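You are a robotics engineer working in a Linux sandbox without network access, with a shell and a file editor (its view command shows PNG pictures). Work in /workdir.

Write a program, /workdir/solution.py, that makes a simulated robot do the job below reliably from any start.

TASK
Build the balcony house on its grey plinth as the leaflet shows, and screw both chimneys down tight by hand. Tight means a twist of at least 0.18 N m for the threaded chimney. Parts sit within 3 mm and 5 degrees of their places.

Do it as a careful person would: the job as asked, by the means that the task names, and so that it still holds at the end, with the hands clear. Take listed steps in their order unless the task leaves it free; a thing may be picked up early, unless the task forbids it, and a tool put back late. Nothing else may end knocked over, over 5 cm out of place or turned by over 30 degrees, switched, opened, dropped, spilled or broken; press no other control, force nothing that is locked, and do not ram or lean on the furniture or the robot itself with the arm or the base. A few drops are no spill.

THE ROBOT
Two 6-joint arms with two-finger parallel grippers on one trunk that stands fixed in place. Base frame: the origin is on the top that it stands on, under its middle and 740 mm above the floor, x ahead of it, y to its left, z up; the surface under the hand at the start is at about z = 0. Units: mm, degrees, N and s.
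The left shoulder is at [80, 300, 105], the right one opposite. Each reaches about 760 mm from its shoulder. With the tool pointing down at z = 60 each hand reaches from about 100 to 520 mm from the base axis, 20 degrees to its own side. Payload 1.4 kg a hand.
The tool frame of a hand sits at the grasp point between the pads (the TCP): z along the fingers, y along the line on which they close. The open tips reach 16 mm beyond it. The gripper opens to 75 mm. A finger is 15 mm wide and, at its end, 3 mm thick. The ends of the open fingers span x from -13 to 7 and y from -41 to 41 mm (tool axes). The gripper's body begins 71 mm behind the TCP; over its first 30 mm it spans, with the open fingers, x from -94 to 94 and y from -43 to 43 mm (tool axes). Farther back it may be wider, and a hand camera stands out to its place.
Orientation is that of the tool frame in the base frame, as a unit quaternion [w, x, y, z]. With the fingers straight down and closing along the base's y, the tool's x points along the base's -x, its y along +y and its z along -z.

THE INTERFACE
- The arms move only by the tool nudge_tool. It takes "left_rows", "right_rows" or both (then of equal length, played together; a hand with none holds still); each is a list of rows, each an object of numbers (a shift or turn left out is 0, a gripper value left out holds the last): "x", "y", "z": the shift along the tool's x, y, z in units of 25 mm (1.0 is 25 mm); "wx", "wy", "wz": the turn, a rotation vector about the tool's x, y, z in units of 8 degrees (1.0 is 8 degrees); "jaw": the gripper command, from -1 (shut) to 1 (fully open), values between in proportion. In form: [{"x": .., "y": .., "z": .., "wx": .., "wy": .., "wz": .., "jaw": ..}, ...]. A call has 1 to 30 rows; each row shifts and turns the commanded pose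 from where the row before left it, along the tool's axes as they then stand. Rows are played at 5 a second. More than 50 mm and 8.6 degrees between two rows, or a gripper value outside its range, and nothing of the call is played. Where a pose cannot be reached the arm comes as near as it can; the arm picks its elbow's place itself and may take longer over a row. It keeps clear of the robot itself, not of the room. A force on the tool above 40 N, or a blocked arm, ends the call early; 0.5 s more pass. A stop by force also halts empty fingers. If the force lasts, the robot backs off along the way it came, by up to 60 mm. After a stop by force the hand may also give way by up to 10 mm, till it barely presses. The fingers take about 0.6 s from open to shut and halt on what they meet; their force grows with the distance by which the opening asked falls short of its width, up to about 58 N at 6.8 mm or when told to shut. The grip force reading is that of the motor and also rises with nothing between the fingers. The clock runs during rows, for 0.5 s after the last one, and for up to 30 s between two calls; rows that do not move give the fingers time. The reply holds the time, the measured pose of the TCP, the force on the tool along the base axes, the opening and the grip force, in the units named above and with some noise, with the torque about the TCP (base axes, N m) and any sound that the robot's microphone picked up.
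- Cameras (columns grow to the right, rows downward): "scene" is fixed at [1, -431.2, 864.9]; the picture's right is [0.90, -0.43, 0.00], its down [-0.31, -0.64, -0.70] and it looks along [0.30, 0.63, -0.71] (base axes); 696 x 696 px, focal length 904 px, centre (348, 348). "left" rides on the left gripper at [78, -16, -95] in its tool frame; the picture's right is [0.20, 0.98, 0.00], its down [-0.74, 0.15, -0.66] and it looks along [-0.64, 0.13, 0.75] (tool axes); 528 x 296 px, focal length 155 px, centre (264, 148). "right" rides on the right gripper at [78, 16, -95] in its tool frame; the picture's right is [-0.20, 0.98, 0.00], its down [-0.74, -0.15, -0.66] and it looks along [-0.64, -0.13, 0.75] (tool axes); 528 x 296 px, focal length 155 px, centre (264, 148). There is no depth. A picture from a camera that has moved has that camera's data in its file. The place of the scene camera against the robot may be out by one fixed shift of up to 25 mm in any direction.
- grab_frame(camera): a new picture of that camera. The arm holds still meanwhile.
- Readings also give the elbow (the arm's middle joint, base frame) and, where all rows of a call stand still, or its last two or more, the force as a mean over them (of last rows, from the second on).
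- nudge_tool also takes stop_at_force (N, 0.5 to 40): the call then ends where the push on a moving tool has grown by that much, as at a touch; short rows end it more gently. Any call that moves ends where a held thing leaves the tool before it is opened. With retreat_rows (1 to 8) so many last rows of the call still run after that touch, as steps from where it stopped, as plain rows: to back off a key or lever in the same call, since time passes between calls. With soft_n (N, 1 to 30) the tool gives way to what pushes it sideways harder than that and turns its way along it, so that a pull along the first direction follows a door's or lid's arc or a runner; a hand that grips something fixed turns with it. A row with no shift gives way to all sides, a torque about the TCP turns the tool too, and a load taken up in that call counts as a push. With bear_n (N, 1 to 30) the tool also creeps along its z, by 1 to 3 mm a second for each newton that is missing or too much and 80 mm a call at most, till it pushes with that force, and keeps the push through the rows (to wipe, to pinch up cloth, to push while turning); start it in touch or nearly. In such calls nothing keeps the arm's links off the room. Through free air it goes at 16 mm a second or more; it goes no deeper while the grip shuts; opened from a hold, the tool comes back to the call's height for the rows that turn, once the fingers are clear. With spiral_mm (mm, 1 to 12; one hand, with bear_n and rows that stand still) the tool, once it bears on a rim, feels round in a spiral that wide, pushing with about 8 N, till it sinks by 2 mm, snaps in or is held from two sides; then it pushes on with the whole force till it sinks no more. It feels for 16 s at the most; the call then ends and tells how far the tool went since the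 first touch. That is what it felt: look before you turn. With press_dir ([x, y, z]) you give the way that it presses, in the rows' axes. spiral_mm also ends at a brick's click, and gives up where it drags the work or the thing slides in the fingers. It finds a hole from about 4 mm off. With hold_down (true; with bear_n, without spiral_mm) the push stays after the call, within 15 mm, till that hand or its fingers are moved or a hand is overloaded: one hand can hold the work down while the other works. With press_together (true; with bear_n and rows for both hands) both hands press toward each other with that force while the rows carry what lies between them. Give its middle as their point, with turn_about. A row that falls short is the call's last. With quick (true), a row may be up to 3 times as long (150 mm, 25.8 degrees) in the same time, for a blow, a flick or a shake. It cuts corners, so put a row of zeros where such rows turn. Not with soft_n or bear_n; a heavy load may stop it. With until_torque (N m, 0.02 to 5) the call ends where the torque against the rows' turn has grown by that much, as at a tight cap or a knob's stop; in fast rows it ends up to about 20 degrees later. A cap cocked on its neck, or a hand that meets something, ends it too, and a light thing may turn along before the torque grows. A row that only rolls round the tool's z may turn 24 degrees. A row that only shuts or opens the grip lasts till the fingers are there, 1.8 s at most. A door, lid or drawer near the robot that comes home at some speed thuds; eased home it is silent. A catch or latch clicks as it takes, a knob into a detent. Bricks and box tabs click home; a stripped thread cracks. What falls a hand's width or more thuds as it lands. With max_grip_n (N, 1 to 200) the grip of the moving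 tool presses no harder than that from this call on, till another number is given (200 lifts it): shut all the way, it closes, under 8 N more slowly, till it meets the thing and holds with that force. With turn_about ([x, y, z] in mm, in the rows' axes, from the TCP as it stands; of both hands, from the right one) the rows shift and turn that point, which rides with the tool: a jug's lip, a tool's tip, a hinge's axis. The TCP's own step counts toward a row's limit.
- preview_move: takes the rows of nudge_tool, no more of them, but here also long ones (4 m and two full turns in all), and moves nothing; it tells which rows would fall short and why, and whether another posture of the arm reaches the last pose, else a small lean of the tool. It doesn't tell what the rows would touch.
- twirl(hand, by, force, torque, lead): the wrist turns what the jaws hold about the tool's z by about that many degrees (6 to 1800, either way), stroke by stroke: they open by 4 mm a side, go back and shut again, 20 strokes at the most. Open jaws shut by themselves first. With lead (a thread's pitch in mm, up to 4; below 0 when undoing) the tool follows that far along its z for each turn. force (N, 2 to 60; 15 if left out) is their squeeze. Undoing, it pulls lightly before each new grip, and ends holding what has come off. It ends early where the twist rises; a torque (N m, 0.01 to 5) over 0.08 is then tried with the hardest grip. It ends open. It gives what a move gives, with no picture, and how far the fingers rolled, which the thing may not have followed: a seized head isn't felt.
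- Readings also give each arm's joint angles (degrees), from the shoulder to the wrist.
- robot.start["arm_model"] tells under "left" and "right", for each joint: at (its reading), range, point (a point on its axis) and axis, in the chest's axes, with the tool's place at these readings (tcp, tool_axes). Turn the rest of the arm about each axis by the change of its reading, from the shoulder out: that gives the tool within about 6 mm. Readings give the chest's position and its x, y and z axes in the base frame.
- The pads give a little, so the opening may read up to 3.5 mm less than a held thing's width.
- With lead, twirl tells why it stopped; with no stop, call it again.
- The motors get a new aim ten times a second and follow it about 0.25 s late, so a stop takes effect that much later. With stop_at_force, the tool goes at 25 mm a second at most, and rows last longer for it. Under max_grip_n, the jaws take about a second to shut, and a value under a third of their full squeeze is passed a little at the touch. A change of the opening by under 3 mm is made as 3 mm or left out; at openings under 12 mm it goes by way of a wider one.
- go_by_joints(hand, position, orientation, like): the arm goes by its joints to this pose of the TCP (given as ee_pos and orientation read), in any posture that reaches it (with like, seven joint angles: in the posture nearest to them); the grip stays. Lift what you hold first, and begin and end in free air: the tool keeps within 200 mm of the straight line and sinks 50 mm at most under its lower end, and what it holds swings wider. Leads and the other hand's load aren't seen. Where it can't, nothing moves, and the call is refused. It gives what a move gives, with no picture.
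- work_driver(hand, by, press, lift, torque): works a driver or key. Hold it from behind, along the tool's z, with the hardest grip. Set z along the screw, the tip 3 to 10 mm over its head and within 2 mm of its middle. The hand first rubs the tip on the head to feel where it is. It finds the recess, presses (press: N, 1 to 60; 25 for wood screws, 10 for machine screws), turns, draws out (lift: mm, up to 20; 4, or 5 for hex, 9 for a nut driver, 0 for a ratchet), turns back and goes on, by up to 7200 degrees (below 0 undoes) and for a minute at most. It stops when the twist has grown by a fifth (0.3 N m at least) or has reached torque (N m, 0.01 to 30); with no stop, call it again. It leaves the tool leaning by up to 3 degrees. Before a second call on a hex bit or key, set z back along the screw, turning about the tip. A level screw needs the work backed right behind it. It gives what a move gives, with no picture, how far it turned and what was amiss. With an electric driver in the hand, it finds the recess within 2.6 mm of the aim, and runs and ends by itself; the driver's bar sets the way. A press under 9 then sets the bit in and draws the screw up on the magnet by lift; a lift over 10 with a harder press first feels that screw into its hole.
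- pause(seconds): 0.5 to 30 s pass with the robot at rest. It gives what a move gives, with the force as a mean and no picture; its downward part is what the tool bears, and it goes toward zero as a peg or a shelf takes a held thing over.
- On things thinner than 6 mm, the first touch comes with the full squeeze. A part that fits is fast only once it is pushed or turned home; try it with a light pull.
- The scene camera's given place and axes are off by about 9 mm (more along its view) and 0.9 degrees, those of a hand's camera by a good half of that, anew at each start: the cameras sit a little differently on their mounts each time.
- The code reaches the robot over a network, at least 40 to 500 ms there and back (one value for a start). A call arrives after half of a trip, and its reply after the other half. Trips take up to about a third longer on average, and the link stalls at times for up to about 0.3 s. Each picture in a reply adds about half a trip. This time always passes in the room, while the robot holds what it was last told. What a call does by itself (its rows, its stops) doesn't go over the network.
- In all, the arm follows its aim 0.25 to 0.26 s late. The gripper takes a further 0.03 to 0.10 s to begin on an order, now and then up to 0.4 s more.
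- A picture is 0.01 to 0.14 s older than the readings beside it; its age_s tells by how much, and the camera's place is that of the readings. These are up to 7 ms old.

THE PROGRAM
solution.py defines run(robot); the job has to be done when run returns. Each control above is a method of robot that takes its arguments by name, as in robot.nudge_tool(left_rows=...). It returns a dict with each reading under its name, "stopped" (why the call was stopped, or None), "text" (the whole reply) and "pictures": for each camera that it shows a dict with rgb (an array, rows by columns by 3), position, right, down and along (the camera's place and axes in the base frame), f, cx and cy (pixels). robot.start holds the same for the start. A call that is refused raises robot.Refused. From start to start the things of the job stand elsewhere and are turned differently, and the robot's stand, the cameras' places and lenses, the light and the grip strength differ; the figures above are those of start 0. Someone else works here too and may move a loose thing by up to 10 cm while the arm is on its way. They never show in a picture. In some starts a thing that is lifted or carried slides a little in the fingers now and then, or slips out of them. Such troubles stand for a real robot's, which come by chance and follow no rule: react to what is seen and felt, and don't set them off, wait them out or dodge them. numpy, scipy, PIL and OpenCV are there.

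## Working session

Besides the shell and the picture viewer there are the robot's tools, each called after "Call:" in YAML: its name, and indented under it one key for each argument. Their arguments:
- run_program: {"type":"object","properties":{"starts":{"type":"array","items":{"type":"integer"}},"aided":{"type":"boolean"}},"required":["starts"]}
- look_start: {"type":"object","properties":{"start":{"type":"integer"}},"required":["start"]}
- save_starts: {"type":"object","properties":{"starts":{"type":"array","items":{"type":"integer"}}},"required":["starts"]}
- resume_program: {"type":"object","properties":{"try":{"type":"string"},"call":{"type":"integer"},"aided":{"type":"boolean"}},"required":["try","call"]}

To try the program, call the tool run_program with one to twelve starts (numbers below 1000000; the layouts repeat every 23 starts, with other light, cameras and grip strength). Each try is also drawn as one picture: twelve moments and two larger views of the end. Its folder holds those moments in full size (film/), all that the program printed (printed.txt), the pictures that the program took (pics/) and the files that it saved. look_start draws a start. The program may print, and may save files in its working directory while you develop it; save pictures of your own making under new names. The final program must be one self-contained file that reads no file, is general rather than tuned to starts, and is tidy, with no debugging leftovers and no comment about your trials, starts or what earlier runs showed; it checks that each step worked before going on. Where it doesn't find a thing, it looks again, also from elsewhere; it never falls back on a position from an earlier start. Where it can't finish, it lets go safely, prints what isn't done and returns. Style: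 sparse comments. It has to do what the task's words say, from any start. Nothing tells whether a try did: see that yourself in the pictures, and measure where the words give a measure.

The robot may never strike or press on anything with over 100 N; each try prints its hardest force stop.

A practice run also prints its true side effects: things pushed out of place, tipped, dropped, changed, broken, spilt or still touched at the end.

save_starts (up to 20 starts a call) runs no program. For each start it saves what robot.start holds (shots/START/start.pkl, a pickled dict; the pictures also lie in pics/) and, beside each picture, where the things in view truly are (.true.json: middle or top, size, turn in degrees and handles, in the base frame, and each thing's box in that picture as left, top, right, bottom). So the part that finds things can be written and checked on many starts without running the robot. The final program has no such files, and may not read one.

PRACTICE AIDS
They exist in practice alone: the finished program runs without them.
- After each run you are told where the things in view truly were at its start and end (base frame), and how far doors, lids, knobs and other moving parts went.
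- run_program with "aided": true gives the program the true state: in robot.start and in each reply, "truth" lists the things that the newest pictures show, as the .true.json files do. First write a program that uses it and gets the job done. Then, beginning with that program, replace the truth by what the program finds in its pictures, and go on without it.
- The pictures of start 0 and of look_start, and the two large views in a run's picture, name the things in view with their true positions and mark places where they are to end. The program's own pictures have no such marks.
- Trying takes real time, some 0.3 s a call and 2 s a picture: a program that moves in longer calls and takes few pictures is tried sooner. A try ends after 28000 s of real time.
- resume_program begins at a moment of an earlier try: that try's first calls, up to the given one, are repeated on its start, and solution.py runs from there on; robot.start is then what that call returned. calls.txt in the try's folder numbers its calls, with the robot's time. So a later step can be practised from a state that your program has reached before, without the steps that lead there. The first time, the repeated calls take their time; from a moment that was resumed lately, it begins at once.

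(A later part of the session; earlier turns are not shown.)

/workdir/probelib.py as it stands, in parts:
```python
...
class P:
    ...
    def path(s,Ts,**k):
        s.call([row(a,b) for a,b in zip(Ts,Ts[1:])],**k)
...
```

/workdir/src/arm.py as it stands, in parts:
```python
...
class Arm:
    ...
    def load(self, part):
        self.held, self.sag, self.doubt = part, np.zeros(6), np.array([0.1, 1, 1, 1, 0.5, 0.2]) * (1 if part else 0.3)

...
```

View /workdir/v/front.jpg

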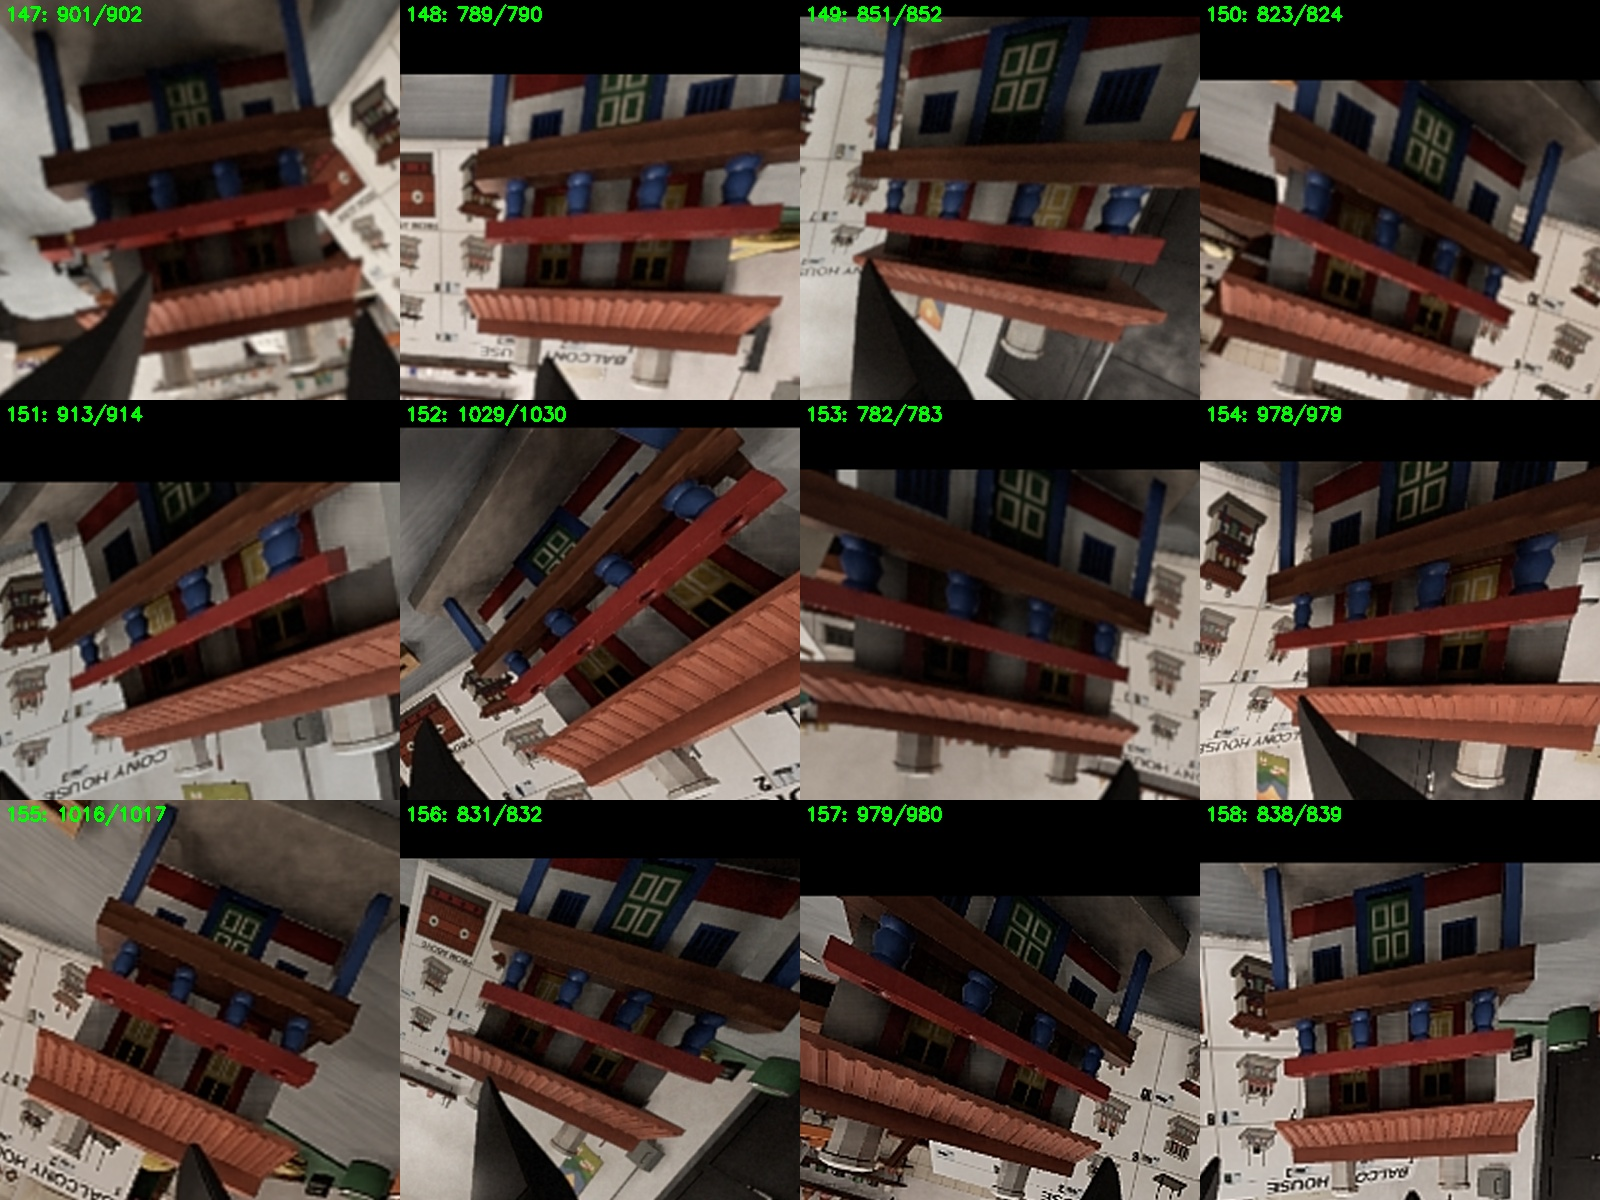

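```bash
cd /workdir && cat src/arm.py; ls runs/037_start147; head -c 1500 runs/037_start147/calls.txt; cat mv.py
```

```text
from find import *

# ---------------------------------------------------------------- the arms

# True less read: joint zeros, sag per N m, the camera's mount, the foot's place, joint 1's play.
ERROR_MEAN = np.r_[np.zeros(6), 0, 0.04, 0.05, 0.3, 0.85, 0, np.zeros(6), 0, 0, 0, 0, -1, 0, 0.15]
ERROR_SPREAD = np.r_[1, 1, 1, 2.5, 2.5, 2.5, 0.01, 0.03, 0.07, 0.12, 0.3, 0.01,
                     4, 4, 4, 0.6, 0.6, 0.6, 10, 4, 4, 0.4, 0.5, 0.1, 0.04]
FRICTION_BAND = np.array([0.24, 0.48, 0.58, 0.42, 0.38, 0.42])
FULLY_OPEN = 75.0
REST_FOLDED, REST_STRETCHED = 290.0, 380.0


class Setback(Exception):
    """A step did not work out; the job goes on from what is seen next."""


def in_range(q):
    return np.clip(q, LOW + 1, HIGH - 1.2)


class Arm:
    """One arm. Its poses are true ones, converted to and from readings by an error model."""

    def __init__(self, robot, hand):
        self.robot, self.hand, self.foot, self.rest_reach = robot, hand, foot(hand), REST_FOLDED
        self.error, self.node = ERROR_MEAN.copy(), Node(np.eye(4))
        self.expected, self.certainty = ERROR_MEAN.copy(), np.diag(ERROR_SPREAD ** -2)
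        self.swing, self.q, self.held, self.other, self.balks = 0.0, None, None, None, []
        self.note(robot.start)
        self.aim, self.sag, self.doubt = self.q, np.zeros(6), np.ones(6)
        self.given_mount = inv(fk(hand, self.q)) @ camera_pose(robot.start["pictures"][hand])

    def model(self, q, swing=0.0, error=None):
        e = self.error if error is None else error
        q = q + e[:6] + e[6:12] * gravity_moments(self.hand, q)
        q[..., 0] -= e[24] * swing
        return self.stand(e) @ np.array(frames(self.hand, q))

    def stand(self, error):
        return shift(self.foot) @ untwist(error[18:24]) @ shift(-self.foot)

    def mount(self, error=None):
        return self.given_mount @ untwist((self.error if error is None else error)[12:18])

    def joints(self, T):
        q = ik(self.hand, inv(self.stand(self.error)) @ T) - self.error[:6]
        q[..., 0] += self.error[24] * self.swing
        return q - self.error[6:12] * gravity_moments(self.hand, q)

    @property
    def tool(self):
        return self.node.T

    def bodies(self):
        links = self.model(self.q)
        return [Node(links[k], shape=shape) for k, shape in LIMB_SHAPES.items()] + [
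            Node(self.tool, shape=hand_shape(round(self.width), 2.5))]

    def note_pose(self, reading):
        q = ik(self.hand, reading)
        if self.q is not None:
            self.swing = float(np.clip(self.swing + (q[0] - self.q[0]) / 0.15, -1, 1))
        self.q = q
        self.node.T = self.model(q, self.swing)[-1]

    def note(self, reply):
        self.width = float(reply[self.hand + "_gripper_width"])
        self.squeeze = float(reply[self.hand + "_grip_force"])
        self.torque, self.stop = np.array(reply[self.hand + "_wrist_torque"]), reply.get("stopped")
        reading = shift(reply[self.hand + "_ee_pos"])
        reading[:3, :3] = Rotation.from_quat(np.roll(reply[self.hand + "_orientation"], -1)).as_matrix()
        self.note_pose(reading)
        self.reply, self.force = reply, np.array(reply[self.hand + "_force"])  # DEV

    def send(self, rows, **options):
        """Plays rows; tells whether they were cut short. A stop ends both arms' aims where they stand."""
        for k in range(0, len(rows), 30):
            reply = self.robot.nudge_tool(**{self.hand + "_rows": rows[k:k + 30]}, **options)
            self.note(reply)
            record(self, len(rows))  # DEV
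            if reply["stopped"]:
                self.other.note(reply)
                self.other.aim = self.other.q
            if reply["stopped"] or "out of reach" in reply["text"]:
                self.aim = self.q
                if self.held and "left the tool" in str(reply["stopped"]):
                    raise Setback(f"the {self.held.name} slipped out of the fingers")
                return True
        return False

    def play(self, path, opening=None, touching=False, slack=2.0, **options):
        """Runs through joint readings, aiming beyond them by what friction and weight hold back."""
        path = np.r_[[self.q], in_range(path)]
        lead = (self.aim - self.q - self.sag).clip(-slack * FRICTION_BAND, slack * FRICTION_BAND)
        aims, run = [fk(self.hand, self.aim)], np.zeros(6)
        for before, q in zip(path, path[1:]):
            way, run = np.sign(q - before), (run + q - before).clip(-0.8, 0.8)
            share = abs(q - before) / np.where(way * lead < FRICTION_BAND, 0.25, 1.5)
            lead = lead + (way * FRICTION_BAND - lead) * np.minimum(share, 1)
            self.aim = q + self.sag + lead
            aim = fk(self.hand, self.aim)
            distance, angle = apart(aims[-1], aim)
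            aims += list(straight(aims[-1], aim, 45)[1:]) if distance > 48 or angle > 8.4 else [aim]
        steps = twist(inv(np.array(aims[:-1])) @ np.array(aims[1:])) / (25, 25, 25, 8, 8, 8)
        rows = [dict(zip(("x", "y", "z", "wx", "wy", "wz"), step)) for step in steps.tolist()]
        if opening is not None:
            rows[0]["jaw"] = self.jaw_value(opening)
        self.wanted = path[-1]  # DEV
        stopped = self.send(rows, **options)
        lag = path[-1] - self.q
        if not stopped and not touching and abs(lag).max() < (3.5 if self.held else 2):
            gain = (abs(run) > 0.7) * self.doubt / (self.doubt + 1)
            self.sag, self.doubt = (self.sag + gain * lag).clip(-2.2, 2.2), self.doubt * (1 - gain) + 0.03
        return stopped

    def balk(self, goal):
        self.balks.append(goal)
        raise Setback(f"the {self.hand} arm " + (f"was stopped: {self.stop}" if self.stop else "fell short of its aim"))

    def follow(self, path, opening=None):
        """Plays a path through free air, where a miss at its end shows that the aim is out of step."""
        if self.play(path, opening) or abs(in_range(path[-1]) - path[-1]).max() > 6:
            self.balk(path[-1])
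        end = in_range(path[-1])
        distance, angle = apart(*fk(self.hand, np.array([self.q, end])))
        astray = abs(self.q - end).max() > 6
        if astray or not self.held and (distance > 13 or angle > 2.8):
            log("aim reset", distance, angle)  # DEV
            self.aim = self.aim + self.q - end
        if astray:
            self.balk(end)

    @staticmethod
    def jaw_value(opening):
        return float(np.clip(2 * opening / FULLY_OPEN - 1, -1, 1))

    def jaws(self, opening):
        self.send([{"jaw": self.jaw_value(opening)}])

    def load(self, part):
        self.held, self.sag, self.doubt = part, np.zeros(6), np.array([0.1, 1, 1, 1, 0.5, 0.2]) * (1 if part else 0.3)

    def ease(self):
        self.play([self.q], slack=0)

    def line(self, T, step=20.0, **options):
        return self.play(self.joints(straight(self.tool, T, step)[1:]), **options)

    def settle(self, T, within=0.7, step=20.0):
        """Goes straight to a pose and works off what friction and load leave over."""
        goal, beyond = T, np.zeros(3)
        for again in range(10):
            stopped = self.line(shift(beyond) @ goal, step)
            miss, within = (T - self.tool)[:3, 3], within + 0.6 * (again > 3)
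            miss[2] -= miss[2].clip(-1.5, 1.5)
            askew = apart(self.tool, T)[1] > 0.6 + within / 2
            if stopped or norm(miss) > 14 or norm(miss * (1, 1, 0.7)) < within and not askew:
                break
            goal = T if askew else shift(miss) @ self.tool
            beyond = (beyond + 0.6 * miss * (abs(miss) > 2.5) * bool(again)).clip(-4, (4, 4, 8))
        if stopped or norm(miss) > 5:
            self.balk(self.joints(T))
calls.txt
film
film.png
pics
printed.txt
solution.py
1 0.1 s grab_frame
2 1.3 s nudge_tool
3 3.6 s nudge_tool
4 4.6 s nudge_tool
5 6.9 s nudge_tool
6 10.0 s nudge_tool
7 13.1 s nudge_tool
8 13.2 s grab_frame
9 21.7 s nudge_tool
10 21.8 s grab_frame
11 24.2 s nudge_tool
12 24.3 s grab_frame
13 24.6 s grab_frame
14 27.6 s nudge_tool
15 27.7 s grab_frame
16 28.0 s grab_frame
17 29.9 s nudge_tool
18 30.1 s grab_frame
19 36.7 s nudge_tool
20 36.8 s grab_frame
21 39.6 s nudge_tool
22 39.7 s grab_frame
23 42.3 s nudge_tool
24 42.4 s grab_frame
25 47.3 s nudge_tool
26 52.3 s nudge_tool
27 52.5 s grab_frame
28 57.6 s nudge_tool
29 57.8 s grab_frame
30 58.1 s grab_frame
31 60.6 s nudge_tool
32 60.8 s grab_frame
33 62.6 s nudge_tool
34 62.9 s grab_frame
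35 66.1 s nudge_tool
36 66.2 s grab_frame
37 69.8 s nudge_tool
38 70.0 s grab_frame
39 76.1 s nudge_tool
40 76.3 s grab_frame
41 78.1 s nudge_tool
42 78.3 s grab_frame
43 78.5 s grab_frame
44 92.4 s nudge_tool
45 93.2 s nudge_tool
46 104.0 s nudge_tool
47 104.2 s grab_frame
48 109.7 s nudge_tool
49 109.9 s grab_frame
50 114.5 s nudge_tool
51 114.6 s grab_frame
52 121.7 s nudge_tool
53 125.6 s nudge_tool
54 128.8 s nudge_tool
55 129.0 s grab_frame
56 129.2 s grab_frame
57 133.4 s nudge_tool
58 133.5 s grab_frame
59 133.8 s grab_frame
60 137.3 s nudge_tool
61 137.5 s grab_frame
62 143.1 s nudge_tool
63 143.2 s grab_frame
64 149.2 s nudge_tool
65 149.4 s grab_frame
66 154.1 s nudge_tool
67 154.3 s grab_frame
68 164.5 s nudge_tool
69 164.6 s grab_frame
70 164.9 s grab_frame
71 166.1 s nudge_toimport sys,pickle,numpy as np; sys.path.insert(0,'src')
from kin import *
np.set_printoptions(precision=2,suppress=True,linewidth=220)
M=pickle.load(open(f'runs/{sys.argv[1]}/moves.pkl','rb')); a,b=int(sys.argv[2]),int(sys.argv[3]); last={}
for n,h,rows,w,q,aim,sag,f,held in M:
    if a<=n<=b and h in last: print(n,rows,'ask',w-last[h][0],'daim',aim-last[h][1],'got',q-last[h][0],'lead',aim-q-sag,'mm',(fk(h,q)-fk(h,w))[:3,3].round(1))
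    last[h]=q,aim
```

```bash
cd /workdir && cat src/plan.py | head -330
```

```text
from arm import *

# ---------------------------------------------------------------- clearance, grasps and routes

AMPLE = 12.0
CLUTTER_HEIGHT, KIT_HEIGHT = 62.0, 228.0
CARRY_HEIGHT = 26.0
TABLE_RISE = 80.0
FINGER_PLAY = 12.0
LEG_COST = 12.0
PAD = 9.5
TURNING_LEAN = 42
MOST_LEAN = 76
UNDER_SHOULDER = 105.0
# Ways to take a grasp: its tilt out of true, and the play of the open fingers.
SQUARELY = ((0, FINGER_PLAY),)
ANYHOW = SQUARELY + ((0, 5),) + tuple((k * tilt, FINGER_PLAY + tilt / 2) for tilt in (10, 16, 24) for k in BOTH)
# So far from an arm's foot and so skew to it, the house can be reached from its end and its front.
SITE_DISTANCE, SITE_SKEW = 380.0, 54.0


def spots(xs, ys, zs, axis, width, cost):
    return [(point, axis, width, cost) for point in itertools.product(xs, ys, zs)]


def storey_spots(height):
    return (spots((-58, 58), [1.65], [16], 1, 43.3, 1)
            + spots((-56, 0, 56), (-6, 11), [height / 2], 2, height, 5))


def panel_spots(half):
    return (spots([0], (-3.4, 3.4), (12, 31, 52), 0, 2 * half, 1) + spots([0], (-5.8, 5.8), (42, 52), 0, 2 * half, 3)
            + spots([0], (-3.4, 3.4), [31.4], 2, 62.8, 4) + spots((7 - half, half - 7), [0], (8, 31), 1, 8, 3))


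# Where the pads may meet on a part: point, closing axis, width, cost. Between two frames a finger would wedge.
PINCHES = {
    "plinth": spots((-68, 68), [-32], [42], 1, 8.4, 0),
    "ground storey": spots((-42, 42), [1.65], [54], 1, 43.3, 0) + spots((-54, 54), [1.65], (40, 52), 1, 43.3, 0.5),
    "upper storey": spots((-15, 15), [0], [54], 1, 46.6, 0) + spots((-60, 60), [1.65], (40, 55), 1, 43.3, 1),
    "door": [((0, 0, 56), 0, 36, 0), ((0, 0, 54), 1, 8, 5)],
    "shutter": [((0, 0, 56), 0, 28, 0), ((0, 0, 54), 1, 8, 5)],
    "floor": [((x, -37.5, z), 1, 20, abs(x) / 25 + (z - 14.6) / 2) for x in (-36, 0, 36) for z in (14.6, 17.2)],
    "baluster": [((0, 0, 22), 1, 12.6, 0)],
    "handrail": [((x, 0, z), 1, 16, abs(x) / 25 + z - 8) for x in (-36, 0, 36) for z in (8, 10.4)],
    "roof": [((x, 0, z), 1, 22, abs(x) / 15 + (z - 29.4) / 2) for x in (-22, 0, 22) for z in (29.4, 32)],
    "chimney": [((0, 0, 20), 1, 24.2, 0)],
}
# More of them, for a part that has fallen over or is hard to get at.
SPARE_PINCHES = {
    "ground storey": storey_spots(70) + spots((-19, 19), [0], (16, 54), 1, 46.6, 2),
    "upper storey": storey_spots(72) + spots((-15, 15), [0], [16], 1, 46.6, 1),
    "door": panel_spots(18),
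    "shutter": panel_spots(14),
    "floor": spots((-68, 68), [-37.5], [14.6], 1, 20, 8) + spots((-66, 0, 66), [-37.5], [8.9], 2, 17.8, 5)
    + spots((-66, 0, 66), [35], [3.4], 2, 6.8, 4),
    "baluster": spots((-1.2, 1.2), [0], [22], 1, 12.6, 1) + spots((-3.5, 3.5), [0], [24], 1, 12.6, 2)
    + spots((-1.2, 1.2), [0], [19.7], 2, 39.4, 4),
    "handrail": spots((-63, 63), [0], [8], 1, 16, 8) + spots((-63, 63), (-3, 3), [5.4], 2, 10.8, 8)
    + spots((-36, 0, 36), (-6, 6), [5.4], 2, 10.8, 2),
    "roof": spots((-70, 70), [0], [29.4], 1, 22, 14) + spots((-72, 72), [0], [18], 2, 36, 8)
    + spots((-24, 0, 24), (-9, 9), [18], 2, 36, 3),
    "chimney": spots([0], [0], [13], 1, 22.5, 2) + spots((-2, 2), [0], [15], 2, 30, 5),
}
# Let go in the first attitude, a part drops into the second.
TIPPED = {"handrail": [(rx(40), rx(0))], "roof": [(rx(42), rx(0))], "chimney": [(rx(102), rx(85.2))],
          "floor": [(T, rx(0)) for T in (rx(-35), rx(35), ry(-30), ry(30))]}
# The leaflet's order. A part has its seat on a host, meets its guide at entry above the seat,
# and is let go at release above it.
Step = collections.namedtuple("Step", "name host seat entry release")
STEPS = [Step("ground storey", "plinth", (0, 27.7, 19.7), 192.3, 0),
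         Step("door", "ground storey", (0, -15.25, 4.7), 65.3, 22),
         Step("floor", "plinth", (0, 5.5, 89.7), 122.3, 0),
         Step("upper storey", "plinth", (0, 27.7, 96.5), 115.5, 0),
         *[Step("shutter", "upper storey", (30 * k, -15.25, 4.7), 67.3, 24) for k in BOTH],
         *[Step("baluster", "floor", (x, -37.5, 7.8), 10, 0) for x in PEG_X],
         Step("handrail", "floor", (0, -37.5, 39.8), 7.4, 0),
         Step("roof", "plinth", (0, 28, 168.5), 43.5, 0),
         *[Step("chimney", "plinth", (45 * k, 28, 204.5), 7.5, 0) for k in BOTH]]
Leg = collections.namedtuple("Leg", "part arm take opening grasp width place rest twin final")
Stop = collections.namedtuple("Stop", "place rest cost to_go arrive leave")
Drag = collections.namedtuple("Drag", "arm grasp width path")
HULL_CUTS = {"plinth": range(6), "floor": (0, 1, 2), "roof": (0, 1, 2), "baluster": (0, 5, 6)}


class Stuck(Setback):
    def __init__(self, part):
        super().__init__(f"neither hand can get at the {part.name}")
        self.part = part


def hulls(name, T):
    """A thing as rounded boxes: frame, half sizes, radius."""
    if name == "leaflet":
        return [(T @ shift((0, -29, 132)) @ rx(-27) @ shift((0, 20, 0)), np.array([210, 20, 150]), 4)]
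    shape, cuts = SHAPES[name], HULL_CUTS.get(name, (0, None))
    bounds = [(shape.low[a:b].min(0), shape.high[a:b].max(0)) for a, b in zip(cuts, cuts[1:])]
    return [(T @ shift((low + high) / 2), (high - low) / 2, 0) for low, high in bounds]


def capsule(T, a, b, radius):
    a, b = apply(T, [a, b])
    frame = shift((a + b) / 2)
    frame[:3, :3] = np.linalg.svd([b - a])[2].T
    return frame, np.array([norm(b - a) / 2, 0, 0]), radius


@functools.cache
def skin(name):
    points = []
    for T, half, _ in hulls(name, np.eye(4)):
        grid = lattice(*(np.linspace(-h, h, int(h / 8) + 2) for h in half)).reshape(-1, 3)
        points.append(apply(T, grid[np.isclose(abs(grid), half).any(1)]))
    return np.concatenate(points)


def gaps(points, radii, obstacles, enough=AMPLE):
    """For each row of spheres, the least clearance from the obstacles."""
    flat = np.ascontiguousarray(points.reshape(-1, 3).T, np.float32)
    r = np.broadcast_to(np.float32(radii), points.shape[:-1]).ravel()
    least = np.full(len(r), enough, float)
    for T, half, radius in obstacles:
        reach = np.float32(abs(T[:3, :3]) @ half + radius + enough)
        near = np.nonzero(abs(flat[1] - np.float32(T[1, 3])) - r < reach[1])[0]
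        for axis in (0, 2):
            near = near[abs(flat[axis, near] - T[axis, 3]) - r[near] < reach[axis]]
        if len(near):
            out = abs((flat[:, near].T - T[:3, 3]) @ T[:3, :3]) - half
            gap = norm(out.clip(0)) + out.max(1).clip(None, 0) - radius - r[near]
            least[near] = np.minimum(least[near], gap)
    return least.reshape(points.shape[:-1]).min(-1)


def beads(a, b, radius, spacing=None):
    count = int(norm(np.subtract(a, b)) / (spacing or 1.3 * radius)) + 2
    return np.c_[np.linspace(a, b, count), np.full(count, radius)]


@functools.cache
def hand_spheres(hand):
    """Centres, radii with a margin, and the way in which each moves with the jaws."""
    finger = []
    for z in (14.5, 9, 2, -7, -18, -32, -48, -59):
        x, inner, outer = (np.interp(-z, -FINGER[:, 0], FINGER[:, k]) for k in (1, 2, 3))
        r, y = (outer - inner) / 2, (outer + inner) / 2
        finger.append(beads((x - 1 + r, y, z), (7 - r, y, z), r + 0.5 + (14.5 - z) / 25, 5 + 2 * r))
    finger = np.concatenate(finger)
    y = -20 * SIDE[hand]
    body = np.concatenate([beads((-86, k, -78), (-8, k, -78), 21) for k in (-26, 0, 26)] + [
        beads((80, y, -106), (88, y, -122), 25), beads((15, y / 2, -123), (60, y, -123), 19)])
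    spheres = np.r_[finger, finger * (1, -1, 1, 1), body]
    return spheres[:, :3], spheres[:, 3], np.repeat([0.5, -0.5, 0], [len(finger), len(finger), len(body)])


def hand_points(hand, opening):
    centres, radii, side = hand_spheres(hand)
    return centres + np.multiply.outer(opening, side)[..., None] * (0, 1, 0), radii


LIMB_SPHERES = [(k, beads(a, b, r + 7)) for k, a, b, r in LIMBS[2:]]
FEET = [(shift(foot(hand)), np.array(half), radius) for hand in SIDE for half, radius in (((42, 100, 20), 0), ((0, 0, 60), 60))]


def opening_for(width):
    return np.minimum(width + FINGER_PLAY, FULLY_OPEN)


def from_feet(points):
    return (points - np.where(points[..., 1:2] > 0, foot("left"), foot("right"))) * (1, 1, 0)


def way_up(tools):
    """Straight up, but slanting outward under an arm's shoulder."""
    out = from_feet(tools[..., :3, 3])
    return UP + unit(out) * ((UNDER_SHOULDER - norm(out)) / 60).clip(0, 0.7)[..., None]


def backed(tools, distance):
    """Tool poses drawn back as nearly along the way up as the plane of the fingers allows."""
    across, way = tools[..., :3, 1], way_up(tools)
    return shift(distance * unit(way - across * (across * way).sum(-1)[..., None])) @ tools


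@functools.cache
def grasps(name, spare=False):
    """Tool poses in a part's frame, with their widths and costs."""
    found = []
    for point, axis, width, cost in PINCHES[name] + (SPARE_PINCHES[name] if spare else []):
        across = (rz(90), np.eye(4), rx(90))[axis]
        flips = (0,) if name in SYMMETRY and axis < 2 else (0, 180)
        points, radii = hand_points("left", opening_for(width))
        for flip, lean in itertools.product(flips, np.arange(-180, 180, 7.5) if spare else range(-42, 71, 7)):
            T = shift(point) @ across @ rz(flip) @ ry(180 - lean) @ shift(-PAD * UP)
            if gaps(apply(T, points)[None], radii, hulls(name, np.eye(4)))[0] > 0:
                awkward = abs(lean - TURNING_LEAN) / 5 if name == "chimney" else abs(lean) / 30
                found.append((T, width, cost + (0 if spare else awkward)))
    return tuple(np.array(column) for column in zip(*found))


@functools.lru_cache(6)
def takes(name, spare, ways):
    """Each grasp on each twin in each way: tool poses, openings and costs."""
    tools, widths, costs = grasps(name, spare)
    turns = rz(np.arange(0, 360, 15)) if name == "chimney" and ways != SQUARELY else twins(name)
    twin, tilt, play = (np.array(column) for column in zip(*[(T, *way) for T in turns for way in ways]))
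    tools = twin @ tools[:, None] @ shift(PAD * UP) @ rx(tilt) @ raised(np.eye(4), -PAD - abs(tilt) / 7)
    return tools, np.minimum(widths[:, None] + play, FULLY_OPEN), (costs[:, None] + abs(play - FINGER_PLAY)) / 2


def between(arm, a, b, mm, degrees):
    """Evenly spaced postures from one to another."""
    T = fk(arm.hand, np.linspace(a, b, 7))
    distance, angle = apart(T[:-1], T[1:])
    return np.linspace(a, b, int(6 * max(distance.max() / mm, angle.max() / degrees)) + 2)


def leeway(q):
    return np.minimum(q - LOW - (0, 0, 28, 0, 8, 0), HIGH - q - (0, 0, 0, 0, 8, 0)).min(-1)


def rest_joints(arm, outward=70.0):
    return arm.joints(shift(arm.foot) @ rz(outward * SIDE[arm.hand]) @ shift((arm.rest_reach, 0, 285)) @ ry(145))


def arm_hulls(arm, q):
    """An arm with the wide berth that the other one has to give it."""
    links = arm.model(q)
    return [capsule(links[k], a, b, radius + 14) for k, a, b, radius in LIMBS] + [
        (links[-1] @ shift((0, 0, -60)), np.array([100, 55, 76]), 19)]


def carried(arm, droop=0.0):
    """Points on the held part in the tool's frame, also as it would be if it hung so much lower."""
    poses = arm.held and inv(arm.tool) @ raised(arm.held.world, np.unique((0, -droop)))
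    return apply_all(poses, skin(arm.held.name)).reshape(-1, 3) if arm.held else None


def sweep_gaps(paths, part):
    """The room between a part and the plinth on each of its paths."""
    rim = skin("plinth")[(skin("plinth")[:, 2] < 1) & (abs(skin("plinth")[:, :2]) > (84, 59)).any(1)]
    return gaps(apply_all(paths, rim + 5 * UP).reshape(len(paths), -1, 3), 0, hulls(part.name, part.world), 30)


class Room:
    """The things on the table and the two arms, and ways to move among them."""

    def __init__(self, robot):
        self.robot, self.arms = robot, [Arm(robot, hand) for hand in SIDE]
        self.parts, self.reserved, self.strip = [], [], None
        self.setbacks, self.chains = 0, {}
        self.arms[0].other, self.arms[1].other = self.arms[::-1]

    def named(self, name):
        return [part for part in self.parts if part.name == name]

    @property
    def plinth(self):
        return self.named("plinth")[0]

    def house(self):
        return [part for part in self.parts if self.plinth in part.chain()]

    def loose(self):
        return [p for p in self.parts if p.parent is None and p.name not in FIXTURES + ("plinth",)]

    def missing(self):
        return [name for name in STOCK if lacking(name, self.parts) > (name == "leaflet")]

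    @property
    def unknown_height(self):
        """How high things may reach that are not in the model."""
        sizes = [2 * SHAPES[name].radius + 15 for name in self.missing() if name not in FIXTURES]
        return KIT_HEIGHT if self.strip is None else min(max([CLUTTER_HEIGHT] + sizes), KIT_HEIGHT)

    def clutter(self):
        """Blocks over the table round the kit's strip, where other things may stand."""
        half = (self.strip[1] - self.strip[0]) / 2 + (5, 25)
        return [(shift((*(self.strip.mean(0) + (half + 1000) * way), 0)), np.array([1000, 1000, CLUTTER_HEIGHT]), 0)
                for way in ((1, 0), (0, -1), (0, 1))]

    def things(self, without=()):
        return [hull for p in self.parts if p not in without for hull in hulls(p.name, p.world)] + [
            capsule(np.eye(4), *piece) for piece in MAST]

    def obstacles(self, arm, without=()):
        return self.things([*without, arm.held]) + arm_hulls(arm.other, arm.other.q)

    def clearances(self, arm, q, opening, obstacles, ground=0.0, load=None):
        """For each posture, the room left to the arm itself, the ground, the first joint's axis and the obstacles."""
        links = arm.model(q)
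        points, radii = hand_points(arm.hand, opening)
        shy = radii + 8 + 20 * (hand_spheres(arm.hand)[0][:, 0] > 70)
        if load is not None:
            points, radii, shy = np.r_[points, load], *(np.r_[r, np.full(len(load), 4.0)] for r in (radii, shy))
        points = apply_all(links[-1], points)
        shoulder = [capsule(np.eye(4), *piece[1:]) for piece in LIMBS[1:3]]
        own = np.minimum(gaps(apply_all(inv(links[1]), points), shy, shoulder),
                         gaps(points, shy, [capsule(shift(arm.foot), (0, 0, 0), (0, 0, 70), 45),
                                            capsule(shift(arm.foot), (0, 0, 65), (0, 0, 70), 60)]))
        points = np.concatenate([points] + [apply_all(links[k], s[:, :3]) for k, s in LIMB_SPHERES[::-1]], 1)
        radii = np.concatenate([radii] + [s[:, 3] for _, s in LIMB_SPHERES[::-1]])
        height = (points[..., 2] - radii)[:, :-len(LIMB_SPHERES[0][1])].min(1) - ground
        height = height if ground else np.where(height > 0, AMPLE, height)
        off_axis = ((links[4] - links[0])[..., 3] * links[0][..., 0]).sum(1) - 70
        return np.array([own, height, off_axis, gaps(points, radii, obstacles)])

    def clearance(self, *args):
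        return self.clearances(*args).min(0)

    def strain(self, arm, tools, opening, obstacles, rise=0.0):
        """The cost of coming down on tool poses from a height; infinite where it can't be done."""
        opening = np.broadcast_to(opening, tools.shape[:-2]).ravel()
        flat, costs = tools.reshape(-1, 4, 4), np.full(len(opening), np.inf)
        steep = np.nonzero(flat[:, 2, 2] < -math.cos(math.radians(MOST_LEAN)))[0]
        centres, radii, side = hand_spheres(arm.hand)
        obstacles, bulky = obstacles + arm_hulls(arm.other, rest_joints(arm.other)), centres[:, 2] < -70
        for i in np.array_split(steep, len(steep) // 2000 + 1):
            i = i[(flat[i, 2, :3] @ centres.T + np.outer(flat[i, 2, 1] * opening[i], side) - radii).min(1) > -flat[i, 2, 3]]
            cost, least = np.zeros(len(i)), np.full(len(i), AMPLE)
            for height in np.roll(np.linspace(rise, 0, math.ceil(rise / 28) + 1), 1):
                q = arm.joints(backed(flat[i], height))
                here = (6 / (leeway(q).clip(0) + 2) + q[:, 1].clip(25) / 20 - 1.25
                        + sum(9 * (abs(q - balk).max(1) < 10) for balk in arm.balks))
                alive = leeway(q) > 0
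                if alive.any():
                    own, *others = self.clearances(arm, q[alive], opening[i[alive]], obstacles)
                    here[alive] -= 2 * own.clip(None, 0)
                    least[alive] = np.min([least[alive], own + AMPLE, *others], 0)
                cost = np.maximum(cost, here)
                i, cost, least = (x[alive & (least > 0)] for x in (i, cost, least))
```

```bash
cd /workdir && cat seq.py; cat pick.py | head -20; cat > tl.py <<'E'
import sys,glob,json,numpy as np
sys.path.insert(0,'src')
from kin import *
np.set_printoptions(precision=0,suppress=True,linewidth=200)
d='runs/'+sys.argv[1]; a,b=int(sys.argv[2]),int(sys.argv[3])
calls=[l.split() for l in open(d+'/calls.txt')]
grabs=[(int(l[0]),float(l[1])) for l in calls if 'grab_frame' in l]
pics=sorted((f for f in glob.glob(d+'/pics/*.png') if not f.split('/')[-1].startswith('000_')),key=lambda f:int(f.split('/')[-1].split('_')[0]))
for (n,t),f in zip(grabs,pics):
    if a<=n<=b and 'scene' not in f:
        j=json.load(open(f[:-3]+'json')); s=1 if 'left' in f else -1
        R=np.array([j['right'],j['down'],j['along']]).T; M=np.array([[0.2*s,.98,0],[-.74,.15*s,-.66],[-.64,.13*s,.75]]).T
        Rt=R@M.T; p=np.array(j['position'])-Rt@[78,-16*s,-95]
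        print(n,t,f.split('/')[-1],p,'lean %.0f'%np.degrees(np.arccos(-Rt[2,2].clip(-1,1))),end=' | ')
E
python tl.py 037_start147 480 800
```

```text
import sys,glob,json,cv2,numpy as np
d,a,b=sys.argv[1],int(sys.argv[2]),int(sys.argv[3]); T=[]
for f in sorted(glob.glob(f'/workdir/runs/{d}/pics/*.png'),key=lambda s:int(s.split('/')[-1].split('_')[0])):
    n=int(f.split('/')[-1].split('_')[0])
    if a<=n<=b:
        im=cv2.imread(f); j=json.load(open(f[:-3]+'json'))
        if im.shape[0]>400: im=np.pad(cv2.resize(im,(296,296)),((0,0),(0,232),(0,0)))
        im=cv2.resize(im,(528,296)); cv2.putText(im,f.split('/')[-1][:-4]+' '+str(np.round(j['position']).astype(int)),(5,18),0,0.55,(0,255,0),2); T.append(im)
while len(T)%3: T.append(0*T[0])
cv2.imwrite('/workdir/v/m.jpg',np.vstack([np.hstack(T[k:k+3]) for k in range(0,len(T),3)]))
import sys,glob,json,cv2,numpy as np
d=sys.argv[1]; T=[]
crop=eval(sys.argv[2])
for n in sys.argv[3:]:
    f=glob.glob(f'/workdir/runs/{d}/pics/{int(n):03d}_*.png')[0]
    im=cv2.imread(f)
    if crop and im.shape[0]<400: im=im[crop[1]:crop[3],crop[0]:crop[2]]
    s=min(528/im.shape[1],396/im.shape[0]); im=cv2.resize(im,None,fx=s,fy=s,interpolation=cv2.INTER_CUBIC)
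    im=np.pad(im,((0,396-im.shape[0]),(0,528-im.shape[1]),(0,0))); cv2.putText(im,f.split('/')[-1][:-4],(5,18),0,0.55,(0,255,0),2); T.append(im)
while len(T)%3: T.append(0*T[0])
cv2.imwrite('/workdir/v/m.jpg',np.vstack([np.hstack(T[k:k+3]) for k in range(0,len(T),3)]))
485 633.9 509_left.png [396. 161. 270.] lean 35 | 488 639.3 512_left.png [217. 133. 108.] lean 41 | 490 640.9 514_left.png [216. 133.  54.] lean 41 | 496 646.0 520_left.png [217. 134.  54.] lean 41 | 497 646.2 521_left.png [217. 134.  54.] lean 41 | 499 650.5 523_left.png [445. 179. 262.] lean 43 | 500 650.8 524_left.png [445. 179. 262.] lean 43 | 503 653.2 527_left.png [444. 177. 243.] lean 42 | 504 653.5 528_left.png [444. 177. 243.] lean 42 | 515 664.3 539_left.png [442. 178. 268.] lean 44 | 549 724.3 574_left.png [446. 179. 270.] lean 49 | 584 790.5 610_left.png [446. 179. 270.] lean 49 | 621 849.4 648_left.png [443. 178. 268.] lean 49 | 622 849.6 649_left.png [442. 178. 268.] lean 49 | 627 867.8 654_right.png [137. 226. 130.] lean 54 | 628 868.1 655_right.png [137. 226. 130.] lean 54 | 630 869.6 657_right.png [132. 227.  78.] lean 54 | 631 869.9 658_right.png [132. 227.  77.] lean 54 | 632 870.1 659_right.png [132. 227.  77.] lean 54 | 642 889.1 669_left.png [242. 356. 139.] lean 19 | 644 891.7 671_left.png [246. 216. 103.] lean 22 | 646 896.2 673_left.png [100.  64. 178.] lean 19 | 648 899.4 675_left.png [239. 298. 164.] lean 13 | 650 905.1 677_left.png [242.  88. 100.] lean 21 | 655 927.0 682_left.png [214. 316. 126.] lean 37 | 657 929.1 684_left.png [310. 242. 113.] lean 21 | 659 933.9 686_left.png [153. 150. 152.] lean 24 | 661 939.5 688_left.png [206. 244.  95.] lean 10 | 662 942.1 689_left.png [207. 244.  95.] lean 10 | 665 950.9 692_left.png [364. 241. 193.] lean 70 | 667 955.0 694_left.png [405.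 260. 260.] lean 57 | 672 972.7 699_right.png [127. 228. 121.] lean 52 | 673 972.9 700_right.png [127. 229. 121.] lean 52 | 675 974.5 702_right.png [126. 230.  72.] lean 52 | 676 974.7 703_right.png [126. 230.  72.] lean 52 | 686 996.5 713_left.png [251. 257. 109.] lean 35 | 688 999.6 715_left.png [205. 153. 105.] lean 23 | 690 1002.4 717_left.png [202.  88. 188.] lean 24 | 691 1002.6 718_left.png [202.  88. 188.] lean 24 | 693 1008.7 720_left.png [101.  76. 111.] lean 10 | 695 1011.9 722_left.png [233. 185. 141.] lean 17 | 699 1029.2 726_left.png [291. 288. 109.] lean 42 | 701 1035.2 728_left.png [107. 120. 105.] lean 8 | 703 1039.5 730_left.png [228. 253. 180.] lean 14 | 705 1042.9 732_left.png [191.  92. 174.] lean 6 | 706 1045.5 733_left.png [191.  92. 174.] lean 6 | 712 1063.6 739_right.png [137. 227. 126.] lean 46 | 713 1063.8 740_right.png [137. 227. 126.] lean 46 | 719 1069.0 746_right.png [135. 231.  78.] lean 45 | 720 1069.2 747_right.png [135. 231.  78.] lean 45 | 730 1078.0 757_right.png [132. 229.  60.] lean 44 | 731 1078.2 758_right.png [132. 229.  60.] lean 44 | 733 1080.8 760_right.png [116.  61.  62.] lean 46 | 734 1081.0 761_right.png [116.  61.  62.] lean 46 | 741 1088.0 768_right.png [113.  63. 114.] lean 46 | 742 1088.2 769_right.png [113.  63. 114.] lean 46 | 746 1102.0 773_left.png [125.  59. 111.] lean 41 | 749 1104.5 776_left.png [125.  61.  53.] lean 41 | 757 1111.2 784_left.png [126.  56.  57.] lean 42 | 759 1115.1 786_left.png [356. 150. 263.] lean 43 | 763 1119.8 790_left.png [357. 151. 245.] lean 43 | 764 1120.0 791_left.png [357. 151. 245.] lean 43 | 775 1131.7 802_left.png [358. 149. 267.] lean 45 | 
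```

```bash
cd /workdir && python tl.py 037_start155 440 780 | sed -e 's/\.png//g' -e 's/\. / /g'
```

```text
445 632.9 476_left [333 142 157.] lean 14 | 448 640.2 479_left [494 117 110.] lean 28 | 450 641.8 481_left [494 117  60.] lean 28 | 451 642.0 482_left [494 117  60.] lean 28 | 456 646.0 487_left [492 117  52.] lean 27 | 457 646.2 488_left [492 117  52.] lean 27 | 459 650.8 490_left [342 116 161.] lean 26 | 460 651.0 491_left [342 116 161.] lean 26 | 463 653.2 494_left [342 114 144.] lean 25 | 472 661.4 503_left [344 113 160.] lean 25 | 473 661.6 504_left [344 113 160.] lean 25 | 476 668.9 507_left [467   0 105.] lean 40 | 477 669.1 508_left [467  -0 105.] lean 40 | 480 671.5 511_left [472   2  59.] lean 40 | 485 675.5 516_left [472   3  50.] lean 40 | 487 679.7 518_left [356  80 159.] lean 41 | 491 682.9 522_left [358  81 137.] lean 41 | 492 683.2 523_left [358  82 137.] lean 41 | 500 690.7 531_left [356  80 156.] lean 41 | 504 701.7 535_right [ 494 -207  112.] lean 28 | 505 701.9 536_right [ 494 -207  112.] lean 28 | 507 703.4 538_right [ 494 -206   67.] lean 28 | 508 703.6 539_right [ 494 -206   67.] lean 28 | 513 707.9 544_right [ 494 -206   57.] lean 28 | 515 711.6 546_right [362  41 171.] lean 29 | 518 714.0 549_right [363  38 147.] lean 28 | 530 724.8 561_right [364  37 169.] lean 29 | 534 737.8 565_left [396 290  98.] lean 23 | 535 738.0 566_left [396 290  98.] lean 23 | 537 739.8 568_left [399 289  35.] lean 22 | 538 740.0 569_left [399 289  35.] lean 22 | 542 747.7 573_left [358 333 220.] lean 49 | 543 748.0 574_left [358 333 220.] lean 49 | 545 751.2 576_left [341 160 237.] lean 34 | 547 756.7 578_left [265 256 208.] lean 20 | 549 759.9 580_left [376 163 200.] lean 49 | 550 760.1 581_left [376 163 200.] lean 49 | 552 765.2 584_left [390 306 235.] lean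 67 | 553 765.4 585_left [390 306 235.] lean 67 | 557 781.3 589_left [383 335 132.] lean 53 | 559 784.1 591_left [389 276 106.] lean 36 | 561 789.2 593_left [383 253 102.] lean 8 | 562 789.5 594_left [383 253 102.] lean 8 | 565 797.4 597_left [455 338 130.] lean 49 | 566 797.6 598_left [455 338 130.] lean 49 | 567 801.2 599_left [455 338 130.] lean 49 | 569 802.0 601_left [455 338 130.] lean 49 | 571 802.8 603_left [455 338 130.] lean 49 | 573 803.5 605_right [ 193 -658  286.] lean 35 | 576 806.5 608_left [452 283  98.] lean 15 | 577 806.8 609_left [452 283  98.] lean 15 | 579 808.5 611_left [453 284  35.] lean 15 | 584 812.4 616_left [452 284  42.] lean 15 | 586 817.1 618_left [349  97 181.] lean 12 | 589 819.7 621_left [351  98 160.] lean 13 | 590 819.9 622_left [351  98 160.] lean 13 | 601 830.2 633_left [350  97 179.] lean 13 | 604 837.8 636_left [570 469 115.] lean 48 | 605 838.0 637_left [570 469 115.] lean 48 | 607 839.6 639_left [569 471  57.] lean 48 | 608 839.8 640_left [569 471  57.] lean 48 | 614 844.6 646_left [563 470  46.] lean 46 | 616 849.5 648_left [423 151 278.] lean 48 | 617 849.7 649_left [423 151 278.] lean 48 | 622 855.1 654_left [422 149 292.] lean 50 | 623 855.4 655_left [422 149 292.] lean 50 | 625 861.5 657_left [307 381  88.] lean 47 | 633 870.3 665_left [306 387 114.] lean 47 | 635 875.7 667_left [309 238 196.] lean 60 | 636 875.9 668_left [309 238 196.] lean 60 | 639 886.9 671_left [330   5 221.] lean 42 | 643 896.0 675_left [320 425 115.] lean 55 | 645 897.7 677_left [319 426  54.] lean 55 | 650 901.6 682_left [315 425  56.] lean 54 | 652 907.4 684_left [430 111 280.] lean 56 | 657 911.9 689_left [438 106 285.] lean 57 | 659 916.7 691_left [ 216 -119   88.] lean 54 | 660 916.9 692_left [ 216 -119   88.] lean 54 | 670 927.5 702_left [ 220 -120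  113.] lean 55 | 671 927.8 703_left [ 219 -120  113.] lean 55 | 673 934.5 705_left [315 284 133.] lean 34 | 675 937.8 707_left [211 141 182.] lean 24 | 678 946.0 710_left [ 211 -103  117.] lean 40 | 679 946.3 711_left [ 211 -103  117.] lean 40 | 681 947.8 713_left [ 208 -101   58.] lean 40 | 688 953.6 720_left [209 -97  57.] lean 39 | 689 953.8 721_left [209 -97  57.] lean 39 | 691 957.5 723_left [408 119 271.] lean 41 | 694 959.9 726_left [405 120 253.] lean 41 | 702 968.3 734_left [405 117 266.] lean 42 | 703 968.5 735_left [405 117 266.] lean 42 | 706 972.2 738_left [199  30 107.] lean 42 | 707 972.4 739_left [199  30 107.] lean 42 | 712 976.6 744_left [200  30  53.] lean 42 | 717 980.8 749_left [197  31  52.] lean 42 | 718 981.1 750_left [197  31  52.] lean 42 | 720 984.8 752_left [386 157 254.] lean 40 | 723 987.1 755_left [388 160 238.] lean 39 | 730 993.5 762_left [388 158 259.] lean 40 | 764 1056.7 797_left [392 158 262.] lean 54 | 765 1057.0 798_left [391 158 262.] lean 54 | 
```

```bash
cd /workdir && sed -n 609,624p runs/037_start155/calls.txt | tr '\n' ';'; echo; sed -n 646,660p runs/037_start155/calls.txt | tr '\n' ';'; ls runs/037_start155/pics | grep -E "^(64[4-9]|65[0-7]|68[2-9])_.*png" | tr '\n' ' '; python - <<'E'
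import cv2,glob,numpy as np
T=[]
for n in (646,649,650,654,682,684,685,689,723):
    f=glob.glob(f'runs/037_start155/pics/{n}_*.png')[0]; im=cv2.imread(f)
    if im.shape[0]>400: im=cv2.resize(im[130:278,340:604],(528,296),interpolation=cv2.INTER_CUBIC)
    cv2.putText(im,f.split('/')[-1],(5,18),0,0.55,(0,255,0),2); T.append(im)
cv2.imwrite('v/m.jpg',np.vstack([np.hstack(T[k:k+3]) for k in range(0,9,3)]))
E
```

```text
609 840.0 s grab_frame;610 841.2 s nudge_tool;611 842.2 s nudge_tool;612 843.2 s nudge_tool;613 844.5 s nudge_tool;614 844.6 s grab_frame;615 849.3 s nudge_tool;616 849.5 s grab_frame;617 849.7 s grab_frame;618 849.9 s grab_frame;619 853.1 s nudge_tool;620 853.9 s nudge_tool;621 855.0 s nudge_tool;622 855.1 s grab_frame;623 855.4 s grab_frame;624 861.3 s nudge_tool;
646 898.0 s grab_frame;647 899.1 s nudge_tool;648 900.2 s nudge_tool;649 901.4 s nudge_tool;650 901.6 s grab_frame;651 907.2 s nudge_tool;652 907.4 s grab_frame;653 907.6 s grab_frame;654 909.9 s nudge_tool;655 910.7 s nudge_tool;656 911.8 s nudge_tool;657 911.9 s grab_frame;658 916.5 s nudge_tool;659 916.7 s grab_frame;660 916.9 s grab_frame;646_left.png 648_left.png 649_left.png 650_scene.png 654_left.png 655_left.png 657_left.png 682_left.png 684_left.png 685_scene.png 689_left.png 
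```

View /workdir/v/m.jpg

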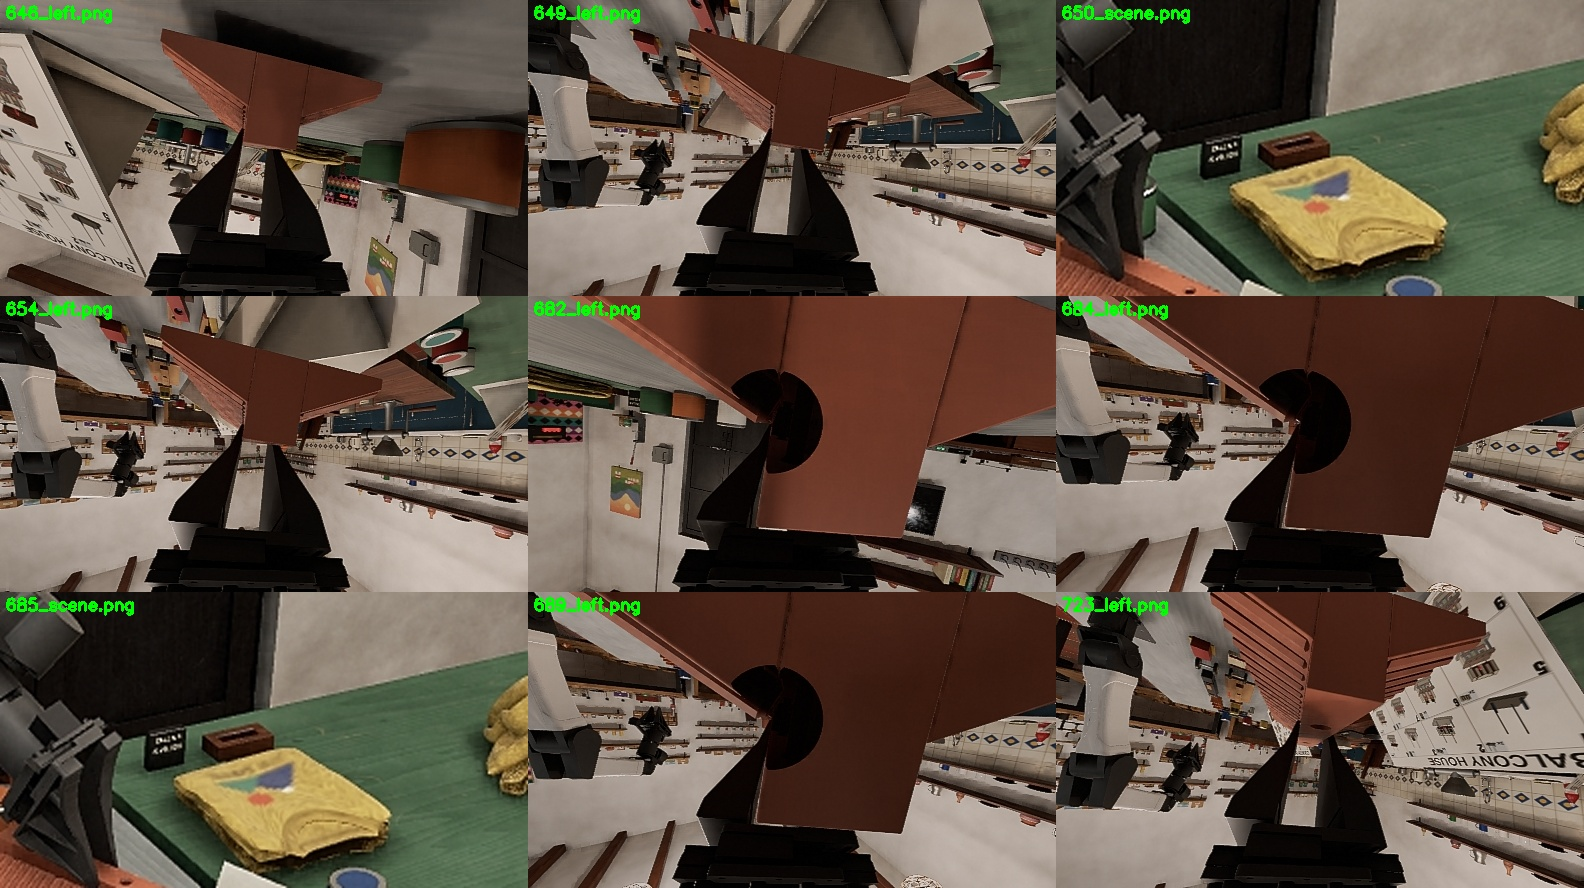

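```bash
cd /workdir && python - <<'E'
import cv2,glob,numpy as np
T=[]
for n in (634,650,685,724):
    f=glob.glob(f'runs/037_start155/pics/{n}_*.png')[0]; im=cv2.imread(f)
    im=cv2.resize(im[150:450,210:510],(600,600),interpolation=cv2.INTER_CUBIC)
    cv2.putText(im,f.split('/')[-1],(5,18),0,0.55,(0,255,0),2); T.append(im)
cv2.imwrite('v/m.jpg',np.vstack([np.hstack(T[k:k+2]) for k in range(0,4,2)]))
E
```

```text
(no output)
```

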